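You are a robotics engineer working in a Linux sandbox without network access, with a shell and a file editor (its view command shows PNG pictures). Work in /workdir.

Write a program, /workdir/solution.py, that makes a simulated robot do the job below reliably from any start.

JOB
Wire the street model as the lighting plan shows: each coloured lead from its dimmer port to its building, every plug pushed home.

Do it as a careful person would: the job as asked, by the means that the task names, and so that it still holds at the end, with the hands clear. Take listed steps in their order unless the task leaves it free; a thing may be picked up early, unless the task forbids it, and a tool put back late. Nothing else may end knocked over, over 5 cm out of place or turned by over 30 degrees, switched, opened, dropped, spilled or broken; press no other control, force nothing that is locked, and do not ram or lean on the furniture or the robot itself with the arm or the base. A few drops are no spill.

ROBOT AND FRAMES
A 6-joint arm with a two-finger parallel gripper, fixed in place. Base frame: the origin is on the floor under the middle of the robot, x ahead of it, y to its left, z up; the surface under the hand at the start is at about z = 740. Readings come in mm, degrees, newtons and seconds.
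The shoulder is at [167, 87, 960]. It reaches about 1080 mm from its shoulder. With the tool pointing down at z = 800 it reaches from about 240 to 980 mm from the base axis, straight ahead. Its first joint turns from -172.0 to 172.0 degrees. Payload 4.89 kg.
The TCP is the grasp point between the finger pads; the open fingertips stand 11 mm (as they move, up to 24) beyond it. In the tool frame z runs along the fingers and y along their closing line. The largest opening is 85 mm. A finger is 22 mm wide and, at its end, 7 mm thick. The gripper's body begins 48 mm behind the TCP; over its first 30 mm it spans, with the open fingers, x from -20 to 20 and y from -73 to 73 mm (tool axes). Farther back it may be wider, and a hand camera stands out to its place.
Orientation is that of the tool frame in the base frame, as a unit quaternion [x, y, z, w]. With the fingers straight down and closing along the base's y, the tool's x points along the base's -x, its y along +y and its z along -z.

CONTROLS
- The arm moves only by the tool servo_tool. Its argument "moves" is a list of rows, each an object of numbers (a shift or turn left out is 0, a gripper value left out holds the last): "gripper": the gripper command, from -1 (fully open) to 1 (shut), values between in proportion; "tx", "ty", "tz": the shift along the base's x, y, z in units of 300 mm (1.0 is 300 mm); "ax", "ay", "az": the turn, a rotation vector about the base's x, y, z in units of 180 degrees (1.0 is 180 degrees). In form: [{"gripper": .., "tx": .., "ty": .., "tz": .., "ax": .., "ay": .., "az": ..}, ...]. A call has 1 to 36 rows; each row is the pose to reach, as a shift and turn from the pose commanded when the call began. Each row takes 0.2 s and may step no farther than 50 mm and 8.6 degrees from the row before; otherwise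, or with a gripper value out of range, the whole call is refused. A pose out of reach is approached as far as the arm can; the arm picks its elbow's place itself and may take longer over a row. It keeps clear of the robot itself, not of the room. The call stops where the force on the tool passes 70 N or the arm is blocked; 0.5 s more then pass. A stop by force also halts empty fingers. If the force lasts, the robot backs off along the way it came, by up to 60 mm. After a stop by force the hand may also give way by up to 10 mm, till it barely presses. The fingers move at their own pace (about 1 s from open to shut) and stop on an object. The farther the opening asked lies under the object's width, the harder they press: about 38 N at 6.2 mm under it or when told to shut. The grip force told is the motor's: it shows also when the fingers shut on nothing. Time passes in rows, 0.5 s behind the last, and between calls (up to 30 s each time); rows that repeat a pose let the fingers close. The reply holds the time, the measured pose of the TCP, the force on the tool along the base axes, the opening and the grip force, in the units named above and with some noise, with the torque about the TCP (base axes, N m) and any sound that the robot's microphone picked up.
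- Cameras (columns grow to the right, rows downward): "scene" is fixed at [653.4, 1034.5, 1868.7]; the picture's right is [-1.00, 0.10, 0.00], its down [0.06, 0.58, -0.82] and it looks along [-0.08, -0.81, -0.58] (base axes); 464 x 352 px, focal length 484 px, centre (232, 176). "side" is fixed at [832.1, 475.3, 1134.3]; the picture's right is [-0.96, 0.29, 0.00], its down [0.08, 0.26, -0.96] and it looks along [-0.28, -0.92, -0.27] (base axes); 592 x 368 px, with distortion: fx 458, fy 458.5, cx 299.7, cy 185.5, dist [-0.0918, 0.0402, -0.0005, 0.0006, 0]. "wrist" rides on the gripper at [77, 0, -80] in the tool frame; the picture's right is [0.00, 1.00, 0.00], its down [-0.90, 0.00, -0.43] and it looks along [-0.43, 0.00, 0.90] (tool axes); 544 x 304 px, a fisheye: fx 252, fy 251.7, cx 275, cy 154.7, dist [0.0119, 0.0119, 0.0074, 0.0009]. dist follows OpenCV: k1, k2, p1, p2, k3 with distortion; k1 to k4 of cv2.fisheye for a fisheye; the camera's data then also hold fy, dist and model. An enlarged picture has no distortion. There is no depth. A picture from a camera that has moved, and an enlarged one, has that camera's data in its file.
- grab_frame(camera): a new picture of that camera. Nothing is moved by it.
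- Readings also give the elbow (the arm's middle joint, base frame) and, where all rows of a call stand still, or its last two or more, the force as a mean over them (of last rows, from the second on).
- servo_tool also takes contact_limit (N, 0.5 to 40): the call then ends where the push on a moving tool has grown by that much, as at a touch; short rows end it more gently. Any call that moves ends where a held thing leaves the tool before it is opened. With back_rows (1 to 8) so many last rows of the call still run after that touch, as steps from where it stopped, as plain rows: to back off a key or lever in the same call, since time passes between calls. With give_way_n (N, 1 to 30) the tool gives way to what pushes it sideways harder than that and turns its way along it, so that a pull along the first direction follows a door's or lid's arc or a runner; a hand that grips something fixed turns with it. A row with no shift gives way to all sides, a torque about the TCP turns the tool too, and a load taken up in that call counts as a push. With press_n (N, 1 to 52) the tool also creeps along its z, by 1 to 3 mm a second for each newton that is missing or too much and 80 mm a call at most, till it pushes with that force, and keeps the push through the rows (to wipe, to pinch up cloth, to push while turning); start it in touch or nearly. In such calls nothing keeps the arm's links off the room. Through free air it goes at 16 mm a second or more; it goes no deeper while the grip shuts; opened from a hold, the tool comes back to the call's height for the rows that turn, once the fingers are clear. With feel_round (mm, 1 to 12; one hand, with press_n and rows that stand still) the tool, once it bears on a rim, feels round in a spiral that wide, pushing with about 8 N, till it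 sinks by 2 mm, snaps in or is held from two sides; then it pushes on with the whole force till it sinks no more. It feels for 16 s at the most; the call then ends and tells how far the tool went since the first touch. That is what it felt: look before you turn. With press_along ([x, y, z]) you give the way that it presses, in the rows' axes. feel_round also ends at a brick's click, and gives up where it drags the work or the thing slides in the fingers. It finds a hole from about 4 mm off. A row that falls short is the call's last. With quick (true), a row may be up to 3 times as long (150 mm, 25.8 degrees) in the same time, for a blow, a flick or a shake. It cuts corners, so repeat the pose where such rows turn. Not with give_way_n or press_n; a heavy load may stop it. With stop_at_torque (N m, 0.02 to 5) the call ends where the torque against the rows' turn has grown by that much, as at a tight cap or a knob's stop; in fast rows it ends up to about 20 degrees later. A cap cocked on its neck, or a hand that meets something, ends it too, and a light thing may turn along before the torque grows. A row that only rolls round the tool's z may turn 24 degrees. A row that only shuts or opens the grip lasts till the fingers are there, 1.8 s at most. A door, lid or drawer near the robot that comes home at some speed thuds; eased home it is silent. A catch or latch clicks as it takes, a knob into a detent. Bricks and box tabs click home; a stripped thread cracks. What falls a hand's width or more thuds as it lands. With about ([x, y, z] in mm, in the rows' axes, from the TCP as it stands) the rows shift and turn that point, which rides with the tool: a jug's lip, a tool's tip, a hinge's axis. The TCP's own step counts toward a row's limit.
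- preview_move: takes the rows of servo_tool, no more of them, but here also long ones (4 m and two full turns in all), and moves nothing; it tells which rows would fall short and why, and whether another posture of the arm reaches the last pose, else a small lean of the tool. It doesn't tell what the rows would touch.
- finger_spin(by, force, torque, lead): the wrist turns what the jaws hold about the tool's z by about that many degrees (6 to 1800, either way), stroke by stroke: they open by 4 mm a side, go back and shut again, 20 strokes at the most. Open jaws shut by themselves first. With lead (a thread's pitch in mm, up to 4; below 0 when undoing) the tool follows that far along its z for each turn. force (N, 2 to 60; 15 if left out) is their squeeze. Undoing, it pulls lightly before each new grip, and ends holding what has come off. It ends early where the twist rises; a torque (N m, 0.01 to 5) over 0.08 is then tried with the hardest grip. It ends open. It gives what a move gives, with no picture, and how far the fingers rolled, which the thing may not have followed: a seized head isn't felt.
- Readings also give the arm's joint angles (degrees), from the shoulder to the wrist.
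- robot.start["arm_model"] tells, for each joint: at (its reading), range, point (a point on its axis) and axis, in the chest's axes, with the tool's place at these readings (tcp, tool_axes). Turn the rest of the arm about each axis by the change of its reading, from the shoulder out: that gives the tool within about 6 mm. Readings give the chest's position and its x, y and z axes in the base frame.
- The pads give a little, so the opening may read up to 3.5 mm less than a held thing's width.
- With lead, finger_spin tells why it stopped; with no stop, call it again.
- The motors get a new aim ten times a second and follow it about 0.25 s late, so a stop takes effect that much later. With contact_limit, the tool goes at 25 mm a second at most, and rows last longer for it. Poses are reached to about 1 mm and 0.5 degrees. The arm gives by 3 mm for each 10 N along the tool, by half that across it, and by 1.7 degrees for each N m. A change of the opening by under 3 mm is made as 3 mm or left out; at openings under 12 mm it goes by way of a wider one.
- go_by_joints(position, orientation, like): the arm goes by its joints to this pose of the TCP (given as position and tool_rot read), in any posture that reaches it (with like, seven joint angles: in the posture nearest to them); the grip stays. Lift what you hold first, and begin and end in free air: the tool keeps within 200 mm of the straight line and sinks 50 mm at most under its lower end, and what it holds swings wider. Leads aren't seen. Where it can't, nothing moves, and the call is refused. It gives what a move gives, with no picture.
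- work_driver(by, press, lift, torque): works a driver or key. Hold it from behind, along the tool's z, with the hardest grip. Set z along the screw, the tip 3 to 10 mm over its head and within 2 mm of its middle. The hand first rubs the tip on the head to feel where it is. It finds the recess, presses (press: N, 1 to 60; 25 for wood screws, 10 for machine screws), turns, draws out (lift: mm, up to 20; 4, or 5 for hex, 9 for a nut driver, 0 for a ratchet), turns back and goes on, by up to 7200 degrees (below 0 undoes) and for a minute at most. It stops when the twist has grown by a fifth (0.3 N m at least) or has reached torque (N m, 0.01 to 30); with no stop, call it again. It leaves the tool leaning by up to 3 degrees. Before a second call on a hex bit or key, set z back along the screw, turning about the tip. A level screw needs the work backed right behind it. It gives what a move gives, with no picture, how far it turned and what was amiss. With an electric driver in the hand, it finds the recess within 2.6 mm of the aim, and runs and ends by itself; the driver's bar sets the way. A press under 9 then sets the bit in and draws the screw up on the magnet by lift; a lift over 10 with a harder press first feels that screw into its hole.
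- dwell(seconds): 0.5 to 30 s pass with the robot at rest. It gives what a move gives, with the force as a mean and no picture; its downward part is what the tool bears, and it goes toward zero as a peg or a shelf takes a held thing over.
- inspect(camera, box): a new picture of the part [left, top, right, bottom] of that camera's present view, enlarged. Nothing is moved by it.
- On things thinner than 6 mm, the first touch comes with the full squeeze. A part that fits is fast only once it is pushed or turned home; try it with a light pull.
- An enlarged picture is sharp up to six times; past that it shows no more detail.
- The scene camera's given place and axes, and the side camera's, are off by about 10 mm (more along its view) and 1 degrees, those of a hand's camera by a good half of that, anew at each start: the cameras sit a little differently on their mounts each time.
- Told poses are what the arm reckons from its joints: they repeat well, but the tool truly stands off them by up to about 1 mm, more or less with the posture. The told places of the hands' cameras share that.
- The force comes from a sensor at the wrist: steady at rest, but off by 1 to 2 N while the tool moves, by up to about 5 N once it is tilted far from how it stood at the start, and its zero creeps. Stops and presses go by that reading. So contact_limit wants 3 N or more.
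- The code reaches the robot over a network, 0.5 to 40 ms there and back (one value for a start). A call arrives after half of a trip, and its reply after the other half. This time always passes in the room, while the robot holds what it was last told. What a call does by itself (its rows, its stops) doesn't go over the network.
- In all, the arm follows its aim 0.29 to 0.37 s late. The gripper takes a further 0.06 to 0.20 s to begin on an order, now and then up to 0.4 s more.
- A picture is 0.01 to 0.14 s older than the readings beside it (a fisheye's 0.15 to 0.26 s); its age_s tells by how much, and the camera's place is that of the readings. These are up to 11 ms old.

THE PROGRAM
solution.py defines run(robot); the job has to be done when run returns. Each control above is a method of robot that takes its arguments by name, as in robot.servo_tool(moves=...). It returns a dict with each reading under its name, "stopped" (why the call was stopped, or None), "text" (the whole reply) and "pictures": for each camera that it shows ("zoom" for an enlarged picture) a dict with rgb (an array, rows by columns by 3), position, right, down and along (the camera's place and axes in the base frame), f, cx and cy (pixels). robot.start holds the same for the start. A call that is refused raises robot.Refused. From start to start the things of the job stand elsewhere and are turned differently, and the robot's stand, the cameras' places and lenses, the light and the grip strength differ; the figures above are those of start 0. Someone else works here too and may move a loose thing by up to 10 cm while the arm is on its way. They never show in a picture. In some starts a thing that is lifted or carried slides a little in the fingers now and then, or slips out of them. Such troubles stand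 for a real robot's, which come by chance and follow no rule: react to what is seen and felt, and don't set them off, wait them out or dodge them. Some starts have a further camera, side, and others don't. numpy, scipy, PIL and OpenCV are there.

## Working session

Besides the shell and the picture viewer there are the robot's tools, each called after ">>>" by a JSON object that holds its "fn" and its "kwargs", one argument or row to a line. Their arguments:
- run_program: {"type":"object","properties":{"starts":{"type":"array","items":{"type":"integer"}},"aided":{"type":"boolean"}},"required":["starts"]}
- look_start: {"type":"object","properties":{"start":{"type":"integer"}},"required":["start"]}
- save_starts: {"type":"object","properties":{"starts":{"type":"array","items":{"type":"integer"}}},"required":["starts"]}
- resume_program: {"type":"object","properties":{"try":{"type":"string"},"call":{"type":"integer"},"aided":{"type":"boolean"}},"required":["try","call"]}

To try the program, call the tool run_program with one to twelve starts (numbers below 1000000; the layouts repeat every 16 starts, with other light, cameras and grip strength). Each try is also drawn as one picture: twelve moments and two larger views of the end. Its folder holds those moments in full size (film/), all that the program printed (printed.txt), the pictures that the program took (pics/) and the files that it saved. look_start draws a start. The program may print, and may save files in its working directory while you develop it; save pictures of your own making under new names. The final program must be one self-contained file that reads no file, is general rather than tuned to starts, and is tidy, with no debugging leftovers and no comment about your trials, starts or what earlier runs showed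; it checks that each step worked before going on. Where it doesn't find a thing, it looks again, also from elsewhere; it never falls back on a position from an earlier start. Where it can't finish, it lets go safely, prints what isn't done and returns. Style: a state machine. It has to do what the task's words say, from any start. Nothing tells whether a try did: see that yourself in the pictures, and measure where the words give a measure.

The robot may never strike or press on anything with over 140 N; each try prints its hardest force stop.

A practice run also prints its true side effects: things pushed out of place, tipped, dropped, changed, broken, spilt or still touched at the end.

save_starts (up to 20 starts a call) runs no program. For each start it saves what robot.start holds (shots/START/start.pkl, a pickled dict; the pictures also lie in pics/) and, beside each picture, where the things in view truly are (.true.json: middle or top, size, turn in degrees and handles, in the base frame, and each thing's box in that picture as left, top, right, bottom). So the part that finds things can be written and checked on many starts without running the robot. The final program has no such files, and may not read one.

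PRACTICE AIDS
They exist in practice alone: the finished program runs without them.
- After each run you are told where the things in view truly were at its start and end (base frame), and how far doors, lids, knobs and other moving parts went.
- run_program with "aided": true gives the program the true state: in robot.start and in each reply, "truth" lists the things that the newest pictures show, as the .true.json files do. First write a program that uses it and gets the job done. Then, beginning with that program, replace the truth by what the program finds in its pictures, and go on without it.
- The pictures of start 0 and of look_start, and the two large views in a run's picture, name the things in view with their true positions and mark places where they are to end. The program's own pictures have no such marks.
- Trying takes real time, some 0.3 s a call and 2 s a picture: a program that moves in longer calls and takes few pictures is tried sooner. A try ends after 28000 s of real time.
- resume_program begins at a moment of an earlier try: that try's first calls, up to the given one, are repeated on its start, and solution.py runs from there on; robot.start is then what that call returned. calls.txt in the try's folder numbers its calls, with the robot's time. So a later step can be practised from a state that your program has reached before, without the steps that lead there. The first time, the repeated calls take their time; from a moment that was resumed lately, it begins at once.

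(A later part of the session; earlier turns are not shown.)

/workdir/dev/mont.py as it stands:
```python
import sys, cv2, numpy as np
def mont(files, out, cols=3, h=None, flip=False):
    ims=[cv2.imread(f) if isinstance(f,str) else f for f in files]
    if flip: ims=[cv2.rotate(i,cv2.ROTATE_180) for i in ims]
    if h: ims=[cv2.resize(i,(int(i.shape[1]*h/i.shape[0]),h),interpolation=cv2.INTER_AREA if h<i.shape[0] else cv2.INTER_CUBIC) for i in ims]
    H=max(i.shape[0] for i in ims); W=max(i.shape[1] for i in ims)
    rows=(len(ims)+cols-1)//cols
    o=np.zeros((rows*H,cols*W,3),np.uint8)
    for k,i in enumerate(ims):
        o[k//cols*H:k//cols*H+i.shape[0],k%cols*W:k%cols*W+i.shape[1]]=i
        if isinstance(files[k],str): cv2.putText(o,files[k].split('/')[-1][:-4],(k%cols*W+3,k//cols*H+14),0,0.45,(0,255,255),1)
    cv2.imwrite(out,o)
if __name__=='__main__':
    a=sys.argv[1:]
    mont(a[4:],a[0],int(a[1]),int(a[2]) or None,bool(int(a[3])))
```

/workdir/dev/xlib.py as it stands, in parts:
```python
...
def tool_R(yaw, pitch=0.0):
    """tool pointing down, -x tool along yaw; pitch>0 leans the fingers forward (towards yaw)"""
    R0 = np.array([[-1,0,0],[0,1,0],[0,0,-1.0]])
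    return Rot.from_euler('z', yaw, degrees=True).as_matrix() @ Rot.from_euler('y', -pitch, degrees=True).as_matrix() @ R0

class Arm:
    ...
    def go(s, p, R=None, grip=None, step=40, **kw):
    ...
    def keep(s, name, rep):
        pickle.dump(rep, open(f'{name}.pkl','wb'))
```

View /workdir/v/m.png

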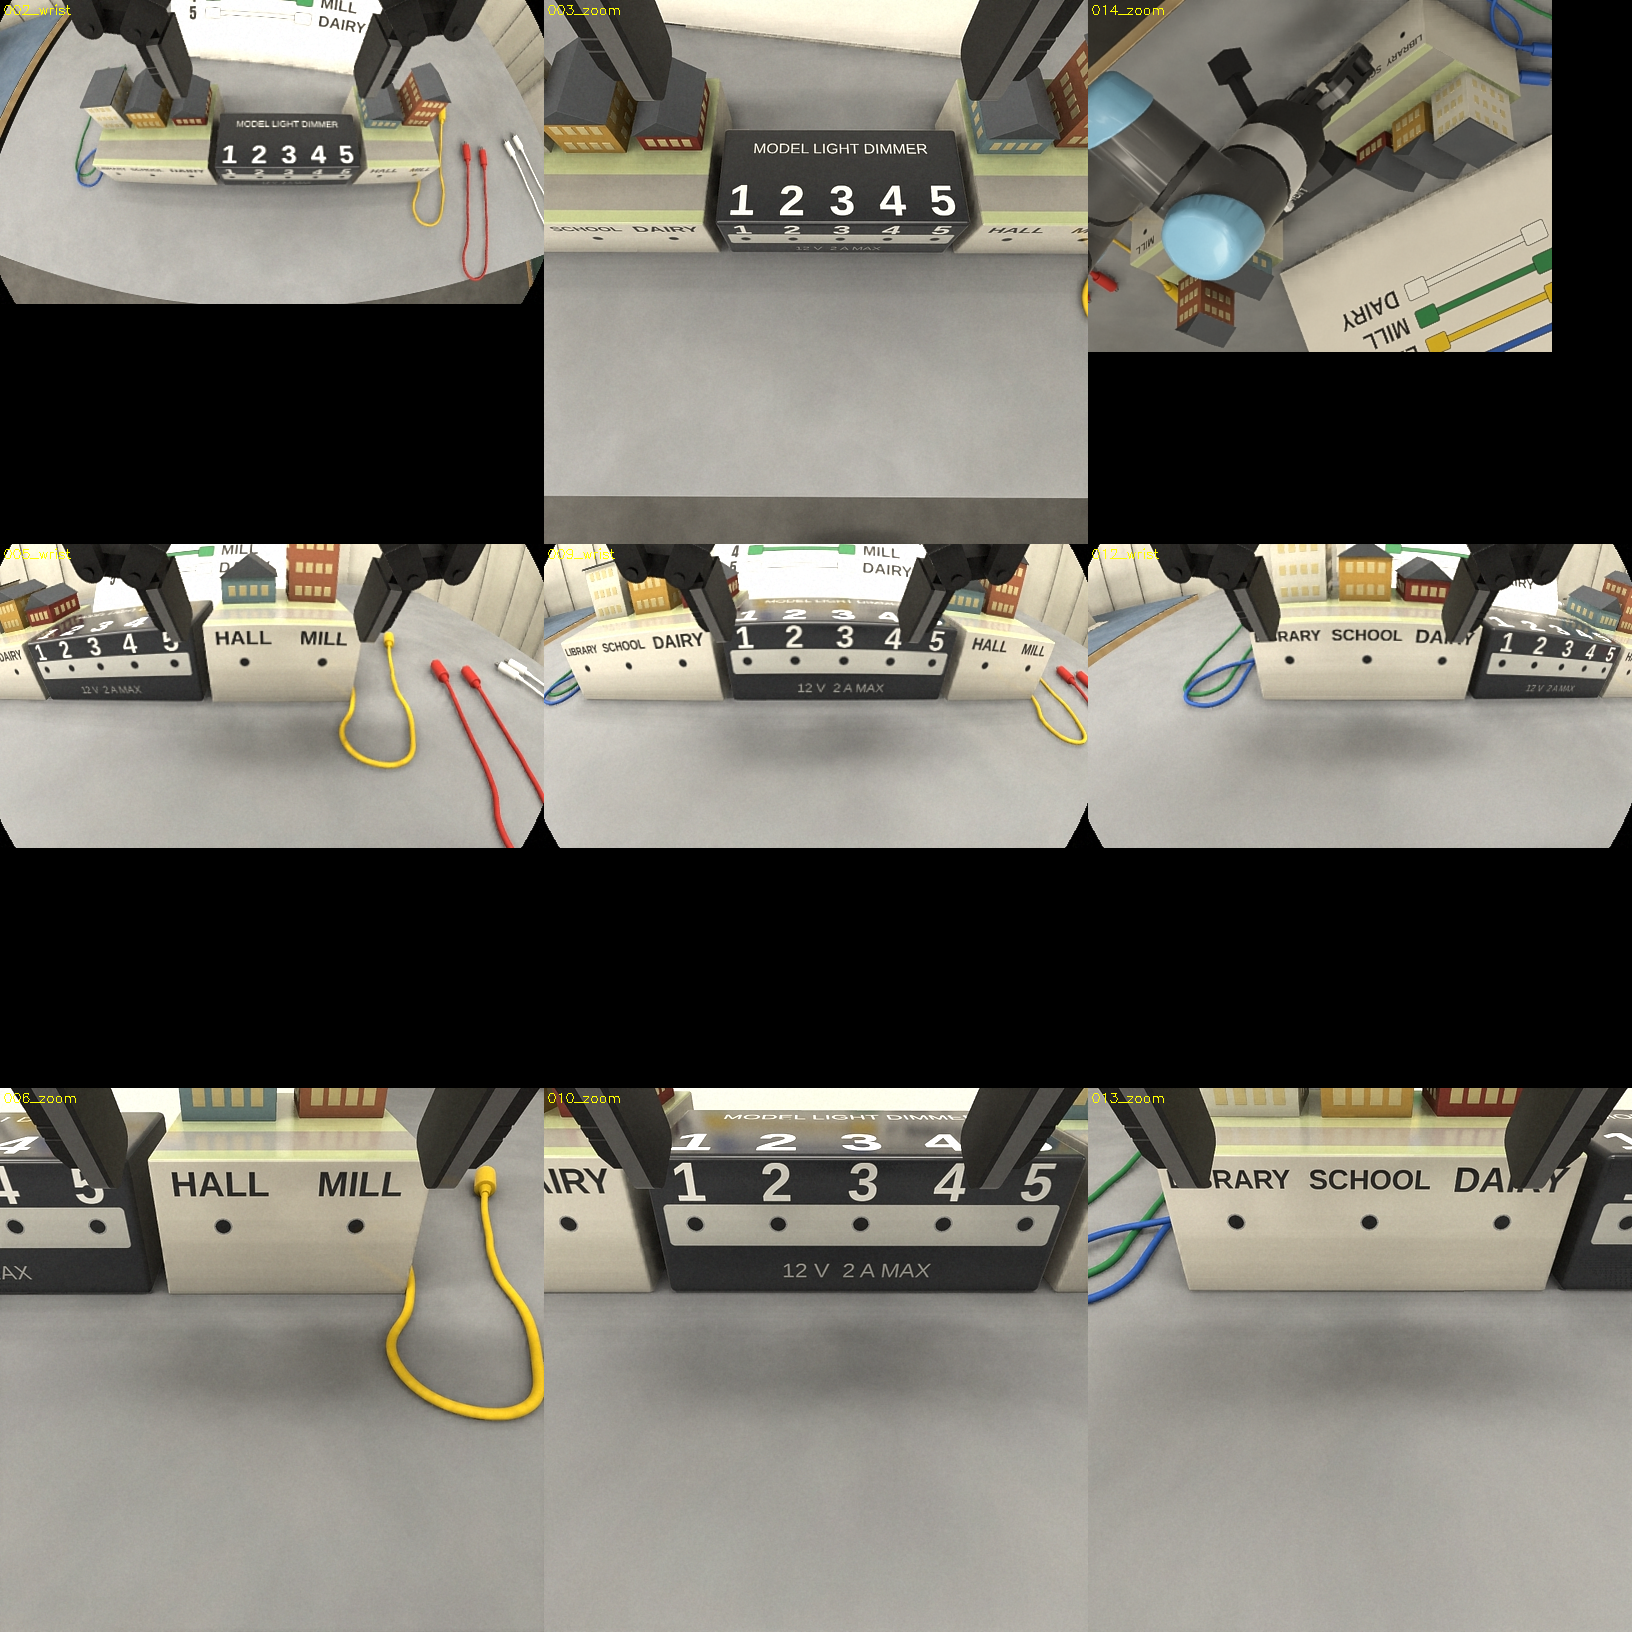

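```bash
cd /workdir; cat > dev/cam.py <<'EOF'
import numpy as np, json, cv2, pickle
class Cam:
    def __init__(s, d):
        s.d=d; s.p=np.array(d['position'],float); s.R=np.array([d['right'],d['down'],d['along']],float)
        s.f=d['f']; s.fy=d.get('fy',d['f']); s.cx=d['cx']; s.cy=d['cy']; s.model=d.get('model'); s.dist=np.array(d.get('dist',[0]*5),float)
        s.rgb=d.get('rgb')
    def proj(s,P):
        q=(np.asarray(P,float)-s.p)@s.R.T
        if s.model=='fisheye':
            r=np.hypot(q[...,0],q[...,1])+1e-9; th=np.arctan2(r,q[...,2]); k=s.dist
            td=th*(1+k[0]*th**2+k[1]*th**4+k[2]*th**6+k[3]*th**8)
            x=q[...,0]/r*td; y=q[...,1]/r*td
        else:
            x=q[...,0]/q[...,2]; y=q[...,1]/q[...,2]
            if s.model=='radial':
                k1,k2,p1,p2,k3=s.dist; r2=x*x+y*y; a=1+k1*r2+k2*r2*r2+k3*r2**3
                x,y=x*a+2*p1*x*y+p2*(r2+2*x*x), y*a+p1*(r2+2*y*y)+2*p2*x*y
        return np.stack([s.cx+s.f*x,s.cy+s.fy*y],-1)
    def ray(s,uv):
        uv=np.asarray(uv,float); x=(uv[...,0]-s.cx)/s.f; y=(uv[...,1]-s.cy)/s.fy
        if s.model=='fisheye':
            td=np.hypot(x,y)+1e-12; th=td.copy(); k=s.dist
            for _ in range(10): th=td/(1+k[0]*th**2+k[1]*th**4+k[2]*th**6+k[3]*th**8)
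            q=np.stack([x/td*np.sin(th),y/td*np.sin(th),np.cos(th)],-1)
        else: q=np.stack([x,y,np.ones_like(x)],-1)
        q=q@s.R; return q/np.linalg.norm(q,axis=-1,keepdims=True)
    def onz(s,uv,z):
        r=s.ray(uv); return s.p+r*((z-s.p[2])/r[...,2])[...,None]
def load(png):
    d=json.load(open(png[:-4]+'.json')); d['rgb']=cv2.imread(png)[:,:,::-1].copy(); return Cam(d)
def tri(cams,uvs):
    A=np.zeros((3,3)); b=np.zeros(3)
    for c,uv in zip(cams,uvs):
        r=c.ray(uv); M=np.eye(3)-np.outer(r,r); A+=M; b+=M@c.p
    P=np.linalg.solve(A,b)
    return P,[np.round(c.proj(P)-uv,1) for c,uv in zip(cams,uvs)]
EOF
cat > /tmp/t.py <<'EOF'
import sys; sys.path.insert(0,'dev')
from cam import *
np.set_printoptions(precision=1,suppress=True)
p='runs/003_start0/pics/'
cams={k:load(p+k+'.png') for k in ['002_wrist','003_zoom','005_wrist','006_zoom','009_wrist','010_zoom','012_wrist','013_zoom']}
def refine(c,uv,r=6):
    g=c.rgb.mean(2); x,y=int(round(uv[0])),int(round(uv[1]))
    w=g[y-r:y+r+1,x-r:x+r+1]; t=(w.min()+np.percentile(w,90))/2; m=np.clip(t-w,0,None)
    yy,xx=np.mgrid[y-r:y+r+1,x-r:x+r+1]
    return np.array([(m*xx).sum()/m.sum()+.5,(m*yy).sum()/m.sum()+.5])
def M(k,x,y):
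    c=cams[k]; H,W=c.rgb.shape[:2]
    return np.array([W-1-x%544,H-1-y%544])
obs={'lib':[('013_zoom',1236,1221),('009_wrist',587,668),('002_wrist',119,174)],
'sch':[('013_zoom',1369,1222),('009_wrist',628,665),('003_zoom',598,238)],
'dai':[('013_zoom',1501,1222),('010_zoom',568,1223),('003_zoom',674,238)],
'1':[('010_zoom',695,1223),('003_zoom',746,239),('012_wrist',1502,663)],
'2':[('010_zoom',778,1223),('003_zoom',794,239),('012_wrist',1535,665),('005_wrist',71,668)],
'3':[('010_zoom',861,1223),('003_zoom',840,239),('012_wrist',1564,666),('005_wrist',99,666)],
'4':[('010_zoom',943,1224),('003_zoom',887,239),('006_zoom',15,1226)],
'5':[('010_zoom',1025,1224),('003_zoom',934,239),('006_zoom',97,1226)],
'hall':[('006_zoom',223,1226),('003_zoom',1007,240),('009_wrist',985,665)],
'mill':[('006_zoom',356,1226),('003_zoom',1083,240),('009_wrist',1028,668)]}
Ps=[]
for n,o in obs.items():
    cs=[cams[k] for k,_,_ in o]; uvs=[refine(cams[k],M(k,x,y),10 if k[:3] in('006','010','013') else 3) for k,x,y in o]
    P,res=tri(cs,uvs); print(n,P,res); Ps.append(P)
Ps=np.array(Ps); d=Ps[-1]-Ps[0]; d/=np.linalg.norm(d); print(np.degrees(np.arctan2(d[1],d[0])),(Ps-Ps[5])@d,(Ps-Ps[5])@np.array([-d[1],d[0],0]))
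EOF
python3 /tmp/t.py
```

```text
lib [ 660.3 -222.5  776.8] [array([-4.5, -1.4]), array([-1.1, -0.4]), array([ 2., -0.])]
sch [ 620.5 -263.5  776.4] [array([-3.1, -1. ]), array([-1.4, -0.4]), array([3.8, 0.1])]
dai [ 579.7 -304.6  776.3] [array([-2.7, -0.8]), array([-3.2, -0.9]), array([3.1, 0.5])]
1 [ 540.9 -343.3  776.3] [array([-2.7, -0.9]), array([2.5, 0.7]), array([-1. , -0.3])]
2 [ 515.6 -369.4  775.7] [array([-3.5, -1.4]), array([1.9, 1.3]), array([-0.5, -0.7]), array([0.7, 0.3])]
3 [ 489.9 -394.7  775.9] [array([-3.3, -1. ]), array([0.9, 1.2]), array([ 0.1, -0.8]), array([1. , 0.6])]
4 [ 464.6 -420.2  775.4] [array([-2.7, -1.8]), array([0.6, 1.4]), array([2.2, 0.2])]
5 [ 439.2 -445.7  775.4] [array([-2.5, -1.9]), array([0.2, 1.5]), array([2.2, 0.1])]
hall [ 399.9 -484.4  775.4] [array([ 1.8, -0.1]), array([0.1, 1.4]), array([-1.1, -0.9])]
mill [ 359.  -524.9  775.6] [array([ 2.5, -0.2]), array([-0.6,  1.4]), array([-1. , -0.9])]
-134.9034745767627 [-242.2 -185.1 -127.2  -72.3  -36.     0.    36.    72.   127.1  184.7] [-0.9 -0.1 -0.  -0.2  0.3  0.   0.1  0.  -0.5 -0.9]
```

```bash
cd /workdir; cat dev/xlib.py > solution.py; cat >> solution.py <<'EOF'

def dirv(yaw): return np.array([math.cos(math.radians(yaw)), math.sin(math.radians(yaw)), 0])
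def run(robot):
    a = Arm(robot)
    yaw = -59; u = dirv(yaw); c = np.array([245, -685, 747.])
    a.go([300,-560,1000], tool_R(yaw))
    r = robot.grab_frame(camera='wrist'); print(r.get('truth'))
    a.go(c + 50*u + [0,0,70], tool_R(yaw))
    r = robot.grab_frame(camera='wrist')
    r = robot.inspect(camera='wrist', box=[200,70,350,220])
    a.go(c + 60*dirv(yaw-90) + [0,0,50], tool_R(yaw-90))
    r = robot.grab_frame(camera='wrist')
    r = robot.inspect(camera='wrist', box=[200,50,350,200])
    a.go(c + [0,0,60], tool_R(yaw), grip=0.2)
    for g in [0.2, 0.4, 0.6, 0.8, 1.0]:
        r = robot.servo_tool(moves=[dict(gripper=g)]); print(g, r['finger_gap'], r['t'], r['grasp_force'])
        r = robot.grab_frame(camera='wrist')
    # touch the table with shut fingers
    a.go(c - 40*dirv(yaw+90) + [0,0,30], tool_R(yaw))
    r = a.go(c - 40*dirv(yaw+90) + [0,0,-5], tool_R(yaw), step=3, contact_limit=4); print(r['text'])
    r = robot.dwell(seconds=0.5); print(r['text'])
EOF
```

```text
(no output)
```

>>> {"fn": "run_program", "kwargs": {
  "starts": [0],
  "aided": true
}}

```text
start 0: the program ran to its end; ended at 20 s after 22 calls; force stops 0; side effects: none; picture: runs/004_start0/film.png
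truly, at the start (base frame, mm): red model lead middle [199.0, -564.0, 743.0]; red plug middle [282.0, -662.0, 747.0], turned -149.0 degrees; red plug middle [245.0, -685.0, 747.0], turned -149.0 degrees; blue model lead middle [748.0, -223.0, 744.0]; blue plug middle [803.0, -291.0, 747.0], turned -105.0 degrees; blue plug middle [791.0, -334.0, 747.0], turned -105.0 degrees; yellow model lead middle [328.0, -574.0, 743.0]; yellow plug middle [404.0, -681.0, 747.0], turned -158.0 degrees; yellow plug middle [363.0, -697.0, 747.0], turned -158.0 degrees; green model lead middle [804.0, -213.0, 743.0]; green plug middle [911.0, -285.0, 747.0], turned -134.0 degrees; green plug middle [881.0, -317.0, 747.0], turned -134.0 degrees; white model lead middle [64.0, -735.0, 743.0]; white plug middle [189.0, -768.0, 747.0], turned -115.0 degrees; white plug middle [170.0, -808.0, 747.0], turned -115.0 degrees
truly, at the end (base frame, mm): red model lead middle [199.0, -564.0, 743.0]; red plug middle [282.0, -662.0, 747.0], turned -149.0 degrees; red plug middle [245.0, -685.0, 747.0], turned -149.0 degrees; blue model lead middle [748.0, -223.0, 744.0]; blue plug middle [803.0, -291.0, 747.0], turned -105.0 degrees; blue plug middle [791.0, -334.0, 747.0], turned -105.0 degrees; yellow model lead middle [328.0, -574.0, 743.0]; yellow plug middle [404.0, -681.0, 747.0], turned -158.0 degrees; yellow plug middle [363.0, -697.0, 747.0], turned -158.0 degrees; green model lead middle [804.0, -213.0, 743.0]; green plug middle [911.0, -285.0, 747.0], turned -134.0 degrees; green plug middle [881.0, -317.0, 747.0], turned -134.0 degrees; white model lead middle [64.0, -735.0, 743.0]; white plug middle [189.0, -768.0, 747.0], turned -115.0 degrees; white plug middle [170.0, -808.0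, 747.0], turned -115.0 degrees
64.0, -301.0, 747.0], [895.0, -269.0, 747.0], [751.0, -141.0, 742.0], [728.0, -169.0, 742.0]], 'top_z': 747.0}, {'name': 'green plug', 'centre': [911.0, -285.0, 747.0], 'size': [14.0, 14.0, 50.0], 'yaw': -134.0, 'tilt': 90, 'foot_top_z': [740.0, 754.0]}, {'name': 'green plug', 'centre': [881.0, -317.0, 747.0], 'size': [14.0, 14.0, 50.0], 'yaw': -134.0, 'tilt': 90, 'foot_top_z': [740.0, 754.0]}, {'name': 'white model lead', 'centre': [64.0, -735.0, 743.0], 'corners': [[150.0, -799.0, 747.0], [168.0, -759.0, 747.0], [-9.0, -683.0, 742.0], [-22.0, -717.0, 742.0]], 'top_z': 747.0}, {'name': 'white plug', 'centre': [189.0, -768.0, 747.0], 'size': [14.0, 14.0, 50.0], 'yaw': -115.0, 'tilt': 90, 'foot_top_z': [740.0, 754.0]}, {'name': 'white plug', 'centre': [170.0, -808.0, 747.0], 'size': [14.0, 14.0, 50.0], 'yaw': -115.0, 'tilt': 90, 'foot_top_z': [740.0, 754.0]}]
go [ 270.8 -727.9  817. ] -> [270.4, -728.1, 816.7] None [0.1, -0.2, 0.7] 85.3 4.6 []
go [ 193.6 -715.9  797. ] -> [193.3, -716.1, 797.4] None [0.3, -0.4, 0.3] 85.3 7.7 []
go [ 245. -685.  807.] -> [244.8, -684.5, 807.5] None [-0.3, -0.2, -0.1] 33.6 10.8 []
0.2 33.6 11.7 0.1
0.4 25.5 13.0 0.0
0.6 16.8 14.1 0.0
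0.8 7.5 15.4 0.1
1.0 0.0 16.5 30.7
go [ 210.7 -705.6  777. ] -> [210.2, -705.7, 776.5] None [0.1, 0.0, 0.0] 0.0 17.6 []
go [ 210.7 -705.6  742. ] -> [210.1, -705.3, 763.5] stopped in row 7: the force on the tool changed by as much as was asked; the commanded pose now lies on the row's line, as far along as the tool got [-0.4, -0.4, 0.6] 0.0 19.5 []
t: 19.5
position: [210.1, -705.3, 763.5]
tool_rot: [0.493, 0.87, 0.001, 0.0]
wrist_force: [-0.4, -0.4, 0.6]
wrist_torque: [0.0, -0.06, 0.03]
finger_gap: 0.0
grasp_force: 30.8
joint angles: [-88.7, 46.1, 0.0, 83.3, 129.3, 90.0, -29.6]
elbow: [74.0, -305.9, 1254.9]
joints allow a turn about the tool's z of: [200.0, -140.0]
chest position: [0.0, 0.1, 960.1]
chest axes: [[1.0, 0.0, 0.0], [0.0, 1.0, 0.0], [0.0, 0.0, 1.0]]
stopped in row 7: the force on the tool changed by as much as was asked; the commanded pose now lies on the row's line, as far along as the tool got
t: 20.5
position: [210.1, -705.3, 763.5]
tool_rot: [0.493, 0.87, 0.001, 0.0]
wrist_force: [-0.4, -0.3, 0.6]
mean force: [-0.41, -0.34, 0.55]
wrist_torque: [0.04, -0.04, 0.03]
finger_gap: 0.0
grasp_force: 30.4
joint angles: [-88.7, 46.1, 0.0, 83.3, 129.3, 90.0, -29.6]
elbow: [74.0, -305.9, 1254.9]
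chest position: [0.0, 0.1, 960.1]
chest axes: [[1.0, 0.0, 0.0], [0.0, 1.0, 0.0], [0.0, 0.0, 1.0]]
```

```bash
cd /workdir; p=runs/004_start0/pics; ls $p | grep png | tr '\n' ' '; python3 dev/mont.py v/m.png 3 0 1 $(ls $p/*.png | tail -10 | head -9)
```

```text
000_scene.png 000_side.png 000_wrist.png 002_wrist.png 004_wrist.png 005_zoom.png 008_wrist.png 009_zoom.png 012_wrist.png 015_wrist.png 017_wrist.png 019_wrist.png 021_wrist.png 
```

View /workdir/v/m.png

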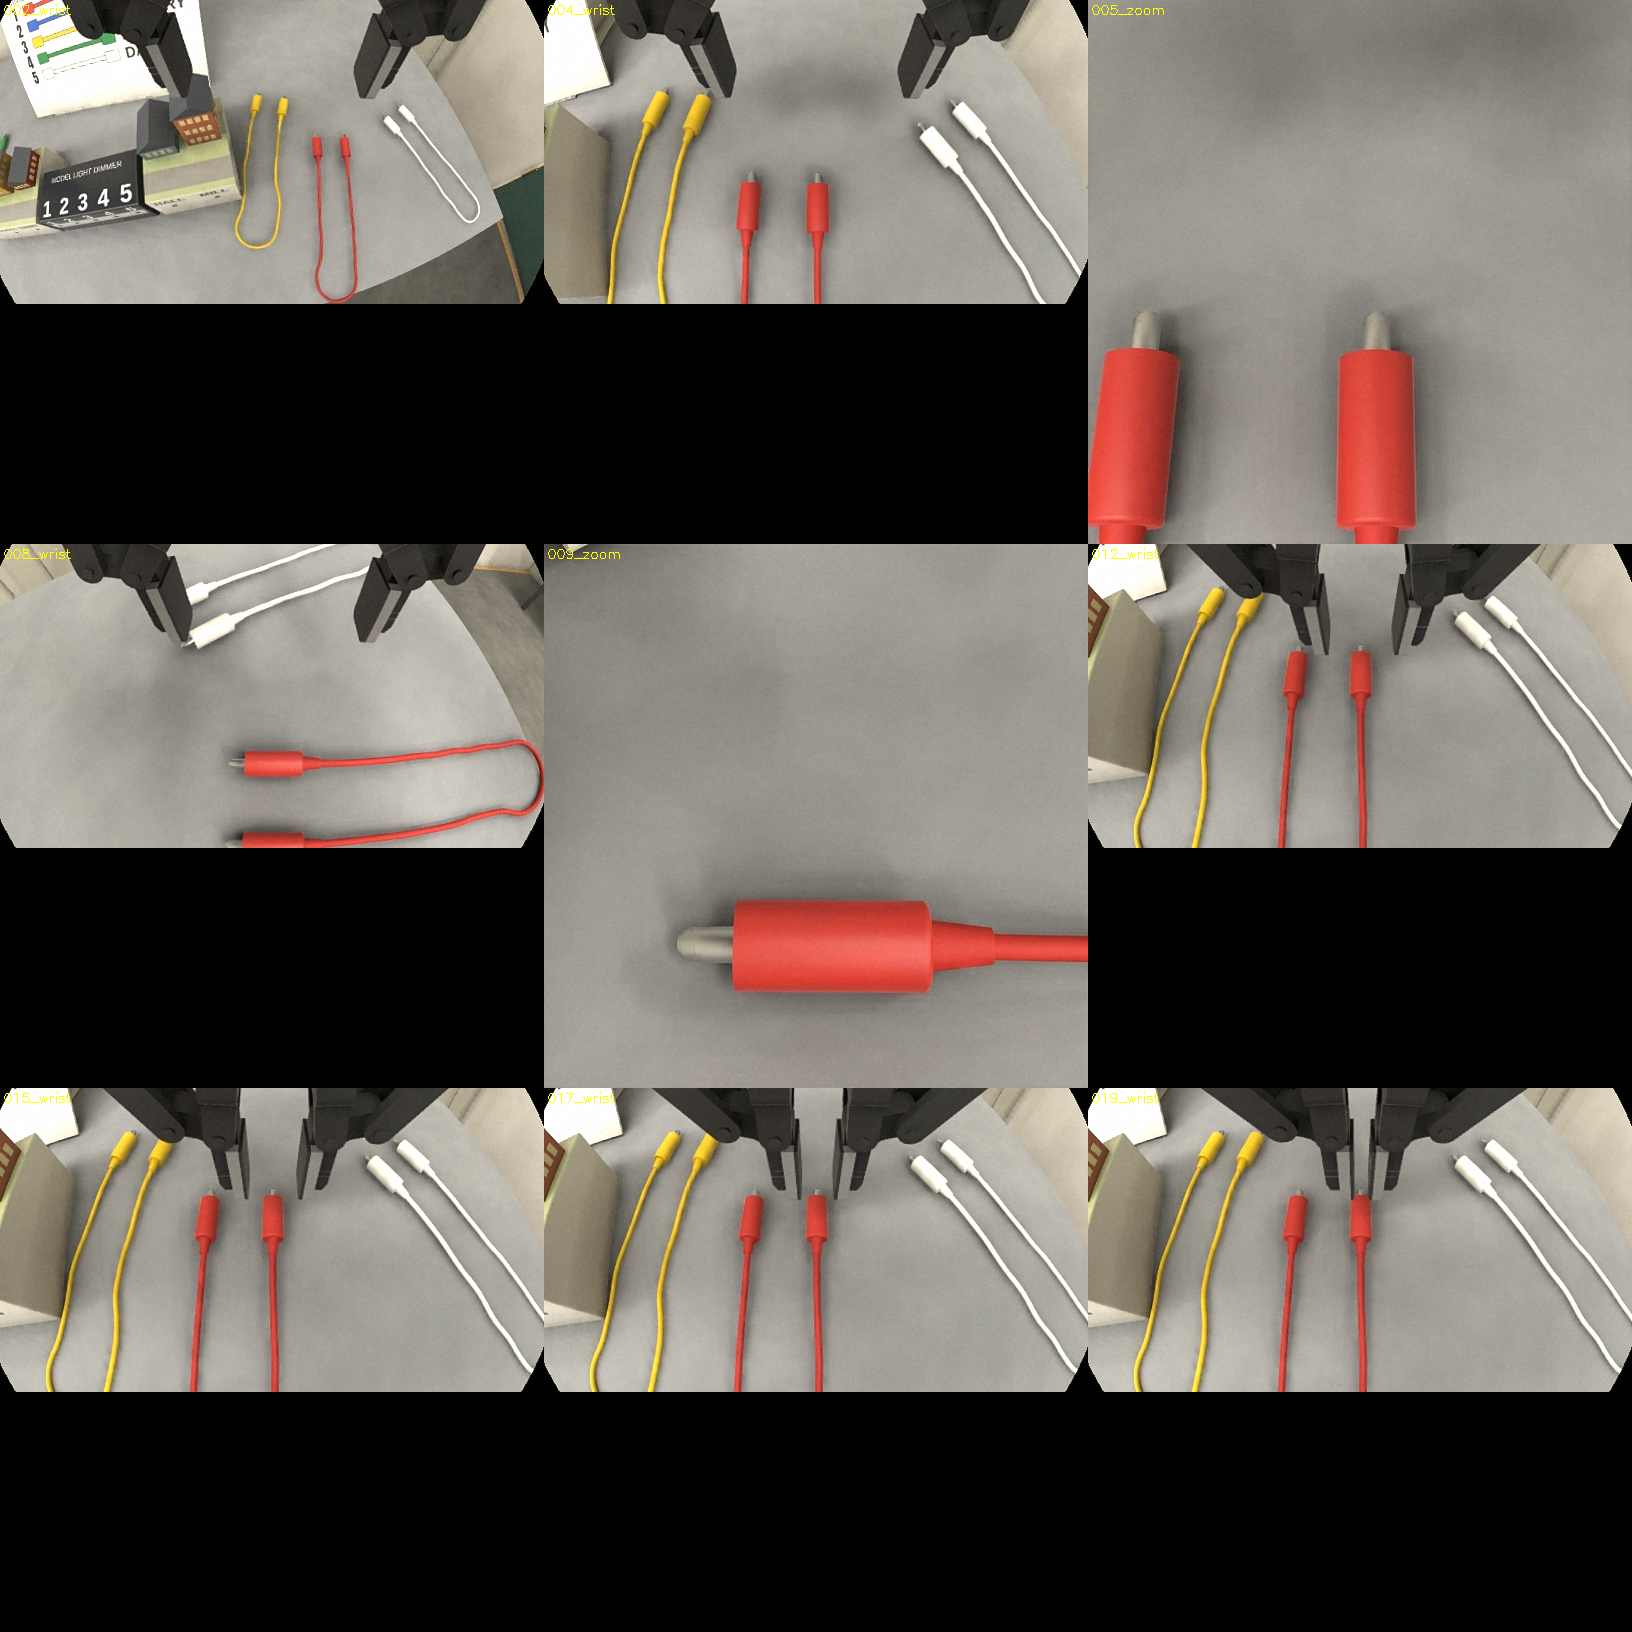

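```bash
cd /workdir; cat > /tmp/t.py <<'EOF'
import sys; sys.path.insert(0,'dev')
from cam import *
from scipy.spatial.transform import Rotation as Rot
np.set_printoptions(precision=2,suppress=True)
c=load('runs/004_start0/pics/009_zoom.png')
def M(x,y): return np.array([543.5-(x-544),543.5-(y-544)])
pts=[c.onz(M(x,y),747) for x,y in [(676,944),(734,945),(932,946),(995,947),(830,900),(830,991),(715,926),(715,963),(1050,935),(1050,962)]]
print([round(np.linalg.norm(p-pts[0]),1) for p in pts[:4]], np.linalg.norm(pts[4]-pts[5]),np.linalg.norm(pts[6]-pts[7]),np.linalg.norm(pts[8]-pts[9]),pts[0],pts[3])
import glob
for f in sorted(glob.glob('runs/003_start0/*.pkl')):
    r=pickle.load(open(f,'rb')); print(f,list(r.keys()))
    for k,d in r['pictures'].items():
        if k=='wrist' and 'position' in r: 
            R=Rot.from_quat(r['tool_rot']).as_matrix(); print(R.T@(d['position']-np.array(r['position'])))
for i in range(16):
    r=pickle.load(open(f'shots/{i}/start.pkl','rb')); d=r['pictures']['wrist']
    R=Rot.from_quat(r['tool_rot']).as_matrix(); print(i,R.T@(d['position']-np.array(r['position'])), np.array(d['along'])@R,d['f'],d['fy'],d['cx'],d['cy'],d['dist'],d['age_s'])
p='runs/003_start0/pics/'
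from xlib import tool_R
for k,tp,R in [('002_wrist',[487.2, -357.9, 1000.2],tool_R(-45)),('005_wrist',[346.1, -456.3, 830.2],tool_R(-45,30)),('009_wrist',[466.3, -335.8, 830.6],tool_R(-45,30)),('012_wrist',[585.8, -215.7, 829.7],tool_R(-45,30))]:
    c=load(p+k+'.png'); print(R.T@(c.p-tp), (c.R@R).round(4).tolist())
EOF
python3 /tmp/t.py
```

```text
[np.float64(0.0), np.float64(8.8), np.float64(38.7), np.float64(48.2)] 13.39487006595985 5.457297517868074 3.988221805709976 [ 250.45 -705.56  747.  ] [ 226.17 -663.94  747.  ]
runs/003_start0/a0.pkl ['stopped', 'text', 'taken', 'truth', 'pictures']
runs/003_start0/a1.pkl ['stopped', 'text', '1.68 times; it has an f, cx and cy of its own', 'truth', 'pictures']
runs/003_start0/b0.pkl ['stopped', 'text', 'taken', 'truth', 'pictures']
runs/003_start0/b1.pkl ['stopped', 'text', 'taken', 'truth', 'pictures']
runs/003_start0/b2.pkl ['stopped', 'text', 'taken', 'truth', 'pictures']
runs/003_start0/c0.pkl ['stopped', 'text', '1.68 times; it has an f, cx and cy of its own', 'truth', 'pictures']
runs/003_start0/c1.pkl ['stopped', 'text', '1.68 times; it has an f, cx and cy of its own', 'truth', 'pictures']
runs/003_start0/c2.pkl ['stopped', 'text', '1.68 times; it has an f, cx and cy of its own', 'truth', 'pictures']
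runs/003_start0/s.pkl ['stopped', 'text', '3.52 times; it has an f, cx and cy of its own', 'truth', 'pictures']
0 [ 78.3   0.6 -79.9] [-0.43 -0.    0.9 ] 252.0 251.7 275.0 154.7 [0.01 0.01 0.01 0.  ] 0.216
1 [ 77.06  -0.7  -79.65] [-0.43 -0.    0.9 ] 252.0 251.7 275.0 154.7 [0.01 0.01 0.01 0.  ] 0.234
2 [ 77.8   0.3 -79.6] [-0.43  0.    0.9 ] 252.0 251.7 275.0 154.7 [0.01 0.01 0.01 0.  ] 0.208
3 [ 76.4   -0.85 -79.5 ] [-0.43  0.    0.9 ] 252.0 251.7 275.0 154.7 [0.01 0.01 0.01 0.  ] 0.198
4 [ 77.   -0.8 -79.9] [-0.43  0.    0.9 ] 252.0 251.7 275.0 154.7 [0.01 0.01 0.01 0.  ] 0.243
5 [ 76.2   0.3 -79.8] [-0.43 -0.    0.9 ] 252.0 251.7 275.0 154.7 [0.01 0.01 0.01 0.  ] 0.228
6 [ 77.2    0.95 -79.9 ] [-0.43 -0.    0.9 ] 252.0 251.7 275.0 154.7 [0.01 0.01 0.01 0.  ] 0.209
7 [ 77.1  -1.2 -79.8] [-0.43  0.    0.9 ] 252.0 251.7 275.0 154.7 [0.01 0.01 0.01 0.  ] 0.204
8 [ 77.66   0.6  -79.64] [-0.43  0.    0.9 ] 252.0 251.7 275.0 154.7 [0.01 0.01 0.01 0.  ] 0.2
9 [ 77.08   0.81 -79.84] [-0.43  0.    0.9 ] 252.0 251.7 275.0 154.7 [0.01 0.01 0.01 0.  ] 0.181
10 [ 76.     0.15 -79.9 ] [-0.43  0.    0.9 ] 252.0 251.7 275.0 154.7 [0.01 0.01 0.01 0.  ] 0.185
11 [ 75.84   0.14 -80.05] [-0.43  0.    0.9 ] 252.0 251.7 275.0 154.7 [0.01 0.01 0.01 0.  ] 0.158
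12 [ 77.3    1.05 -80.  ] [-0.43  0.    0.9 ] 252.0 251.7 275.0 154.7 [0.01 0.01 0.01 0.  ] 0.217
13 [ 76.3    0.95 -79.6 ] [-0.43  0.    0.9 ] 252.0 251.7 275.0 154.7 [0.01 0.01 0.01 0.  ] 0.192
14 [ 77.74   0.8  -79.96] [-0.43 -0.    0.9 ] 252.0 251.7 275.0 154.7 [0.01 0.01 0.01 0.  ] 0.21
15 [ 77.6  -0.7 -79.8] [-0.43 -0.    0.9 ] 252.0 251.7 275.0 154.7 [0.01 0.01 0.01 0.  ] 0.253
[ 77.92  -0.42 -79.9 ] [[-0.001, 1.0, 0.0008], [-0.9034, -0.0006, -0.429], [-0.4289, -0.0011, 0.9033]]
[ 78.03  -0.28 -80.38] [[-0.0023, 1.0, 0.0012], [-0.9019, -0.0016, -0.4319], [-0.4319, -0.0021, 0.902]]
[ 78.05   0.28 -80.05] [[-0.0031, 1.0, 0.0048], [-0.9021, -0.0008, -0.4315], [-0.4314, -0.0056, 0.9022]]
[ 77.81   0.35 -80.61] [[-0.0026, 1.0, 0.0053], [-0.9025, -0.0001, -0.4308], [-0.4307, -0.006, 0.9025]]
```

```bash
cd /workdir; cat > /tmp/ba.py <<'EOF'
import sys; sys.path.insert(0,'dev')
from cam import *
from scipy.spatial.transform import Rotation as Rot
from scipy.optimize import least_squares
import copy
np.set_printoptions(precision=2,suppress=True)
p='runs/003_start0/pics/'
cams={k:load(p+k+'.png') for k in ['002_wrist','003_zoom','005_wrist','006_zoom','009_wrist','010_zoom','012_wrist','013_zoom']}
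def refine(c,uv,r=6):
    g=c.rgb.mean(2); x,y=int(round(uv[0])),int(round(uv[1]))
    w=g[y-r:y+r+1,x-r:x+r+1]; t=(w.min()+np.percentile(w,90))/2; m=np.clip(t-w,0,None)
    yy,xx=np.mgrid[y-r:y+r+1,x-r:x+r+1]
    return np.array([(m*xx).sum()/m.sum()+.5,(m*yy).sum()/m.sum()+.5])
def M(k,x,y):
    c=cams[k]; H,W=c.rgb.shape[:2]
    return np.array([W-1-x%544,H-1-y%544])
obs={'lib':[('013_zoom',1236,1221),('009_wrist',587,668),('002_wrist',119,174),('012_wrist',1289,660)],
'sch':[('013_zoom',1369,1222),('009_wrist',628,665),('003_zoom',598,238),('012_wrist',1366,660)],
'dai':[('013_zoom',1501,1222),('010_zoom',568,1223),('003_zoom',674,238),('009_wrist',683,663)],
'1':[('010_zoom',695,1223),('003_zoom',746,239),('012_wrist',1502,663)],
'2':[('010_zoom',778,1223),('003_zoom',794,239),('012_wrist',1535,665),('005_wrist',71,668)],
'3':[('010_zoom',861,1223),('003_zoom',840,239),('012_wrist',1564,666),('005_wrist',99,666)],
'4':[('010_zoom',943,1224),('003_zoom',887,239),('006_zoom',15,1226)],
'5':[('010_zoom',1025,1224),('003_zoom',934,239),('006_zoom',97,1226)],
'hall':[('006_zoom',223,1226),('003_zoom',1007,240),('009_wrist',985,665)],
'mill':[('006_zoom',356,1226),('003_zoom',1083,240),('009_wrist',1028,668)]}
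O=[];P0=[]
for j,(n,o) in enumerate(obs.items()):
    cs=[cams[k] for k,_,_ in o]; uvs=[refine(cams[k],M(k,x,y),10 if k[:3] in('006','010','013') else 4) for k,x,y in o]
    P0.append(tri(cs,uvs)[0]); O+=[(j,c,uv) for c,uv in zip(cs,uvs)]
def fix(c,x):
    c=copy.copy(c); c.p=c.p+x[:3]@c.R; c.R=Rot.from_rotvec(x[3:6],degrees=True).as_matrix().T@c.R; return c
def res(x):
    P=x[6:].reshape(-1,3)
    return np.concatenate([fix(c,x).proj(P[j])-uv for j,c,uv in O]+[x[:3]/5*.3,x[3:6]/.5*.3])
r=least_squares(res,np.r_[np.zeros(6),np.ravel(P0)],loss='soft_l1'); print(r.x[:6]); print(r.fun)
Ps=r.x[6:].reshape(-1,3); print(Ps)
d=Ps[-1]-Ps[0]; d/=np.linalg.norm(d); print(np.degrees(np.arctan2(d[1],d[0])),(Ps-Ps[5])@d,(Ps-Ps[5])@np.array([-d[1],d[0],0]))
c=fix(load('runs/004_start0/pics/009_zoom.png'),r.x)
def M(x,y): return np.array([543.5-(x-544),543.5-(y-544)])
pts=[c.onz(M(x,y),747) for x,y in [(676,944),(734,945),(932,946),(995,947),(830,900),(830,991),(715,926),(715,963),(1050,935),(1050,962)]]
print([round(np.linalg.norm(p-pts[0]),1) for p in pts[:4]], np.linalg.norm(pts[4]-pts[5]),np.linalg.norm(pts[6]-pts[7]),np.linalg.norm(pts[8]-pts[9]),pts[0],pts[3],(pts[0]+pts[3])/2)
EOF
python3 /tmp/ba.py
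```

```text
[ 0.21 -7.28 -7.42 -0.08  0.65  0.01]
[ 0.07  0.09 -1.04 -0.09 -0.08 -1.71  0.27  0.28  0.31  0.31 -1.42 -0.07
 -0.52 -2.5   0.47  0.39  0.32  0.62 -0.59 -0.21  0.61 -2.35 -0.22  0.09
 -0.36 -0.22  0.91 -0.04 -0.12  0.43 -0.34 -0.45  1.32  0.27 -0.4   0.15
  0.03  0.51 -0.31 -0.44  0.71  0.31 -0.24  0.04  0.13  0.63 -0.37 -0.75
  0.59  0.25  0.05  0.6  -0.42 -0.8   0.61  0.45  0.09  0.55  0.18  0.02
  0.11  0.54 -0.8  -0.48  0.59 -0.18 -0.58  1.02 -1.08 -0.62  0.01 -0.44
 -0.45 -0.05  0.39  0.01]
[[ 655.82 -212.06  776.21]
 [ 616.2  -253.84  775.31]
 [ 575.45 -294.64  775.27]
 [ 536.89 -334.11  774.7 ]
 [ 511.44 -359.95  774.32]
 [ 486.15 -385.93  773.97]
 [ 460.79 -412.06  773.43]
 [ 435.44 -438.21  773.08]
 [ 395.83 -477.61  772.71]
 [ 354.63 -519.32  772.34]]
-134.42807370196502 [-242.94 -185.37 -127.7   -72.52  -36.25    0.     36.42   72.84  128.71
  187.34] [-0.54  0.41 -0.13 -0.04 -0.12  0.    0.18  0.38 -0.32 -0.54]
[np.float64(0.0), np.float64(9.0), np.float64(39.8), np.float64(49.5)] 13.76637975029034 5.617063616428938 4.087248428965761 [ 259.4  -702.91  747.  ] [ 234.34 -660.23  747.  ] [ 246.87 -681.57  747.  ]
```

```bash
cd /workdir; cat dev/xlib.py > solution.py; cat >> solution.py <<'EOF'

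def dirv(yaw): return np.array([math.cos(math.radians(yaw)), math.sin(math.radians(yaw)), 0])
def run(robot):
    a = Arm(robot)
    p = robot.start['position']; az = math.degrees(math.atan2(p[1], p[0]))
    a.go(520*dirv(az) + [0,0,1250], tool_R(az)); robot.dwell(seconds=0.5)
    r = robot.grab_frame(camera='wrist'); a.keep('o0', r)
    yaw=-42
    a.go(650*dirv(yaw) + [0,0,1250], tool_R(yaw, -15)); robot.dwell(seconds=0.5)
    r = robot.grab_frame(camera='wrist'); a.keep('o1', r)
    r = robot.inspect(camera='wrist', box=[122,2,422,302]); a.keep('o2', r)
    a.go(560*dirv(yaw) + [0,0,1120], tool_R(yaw, 40)); robot.dwell(seconds=0.5)
    r = robot.grab_frame(camera='wrist'); a.keep('o3', r)
    r = robot.inspect(camera='wrist', box=[142,22,402,282]); a.keep('o4', r)
EOF
```

```text
(no output)
```

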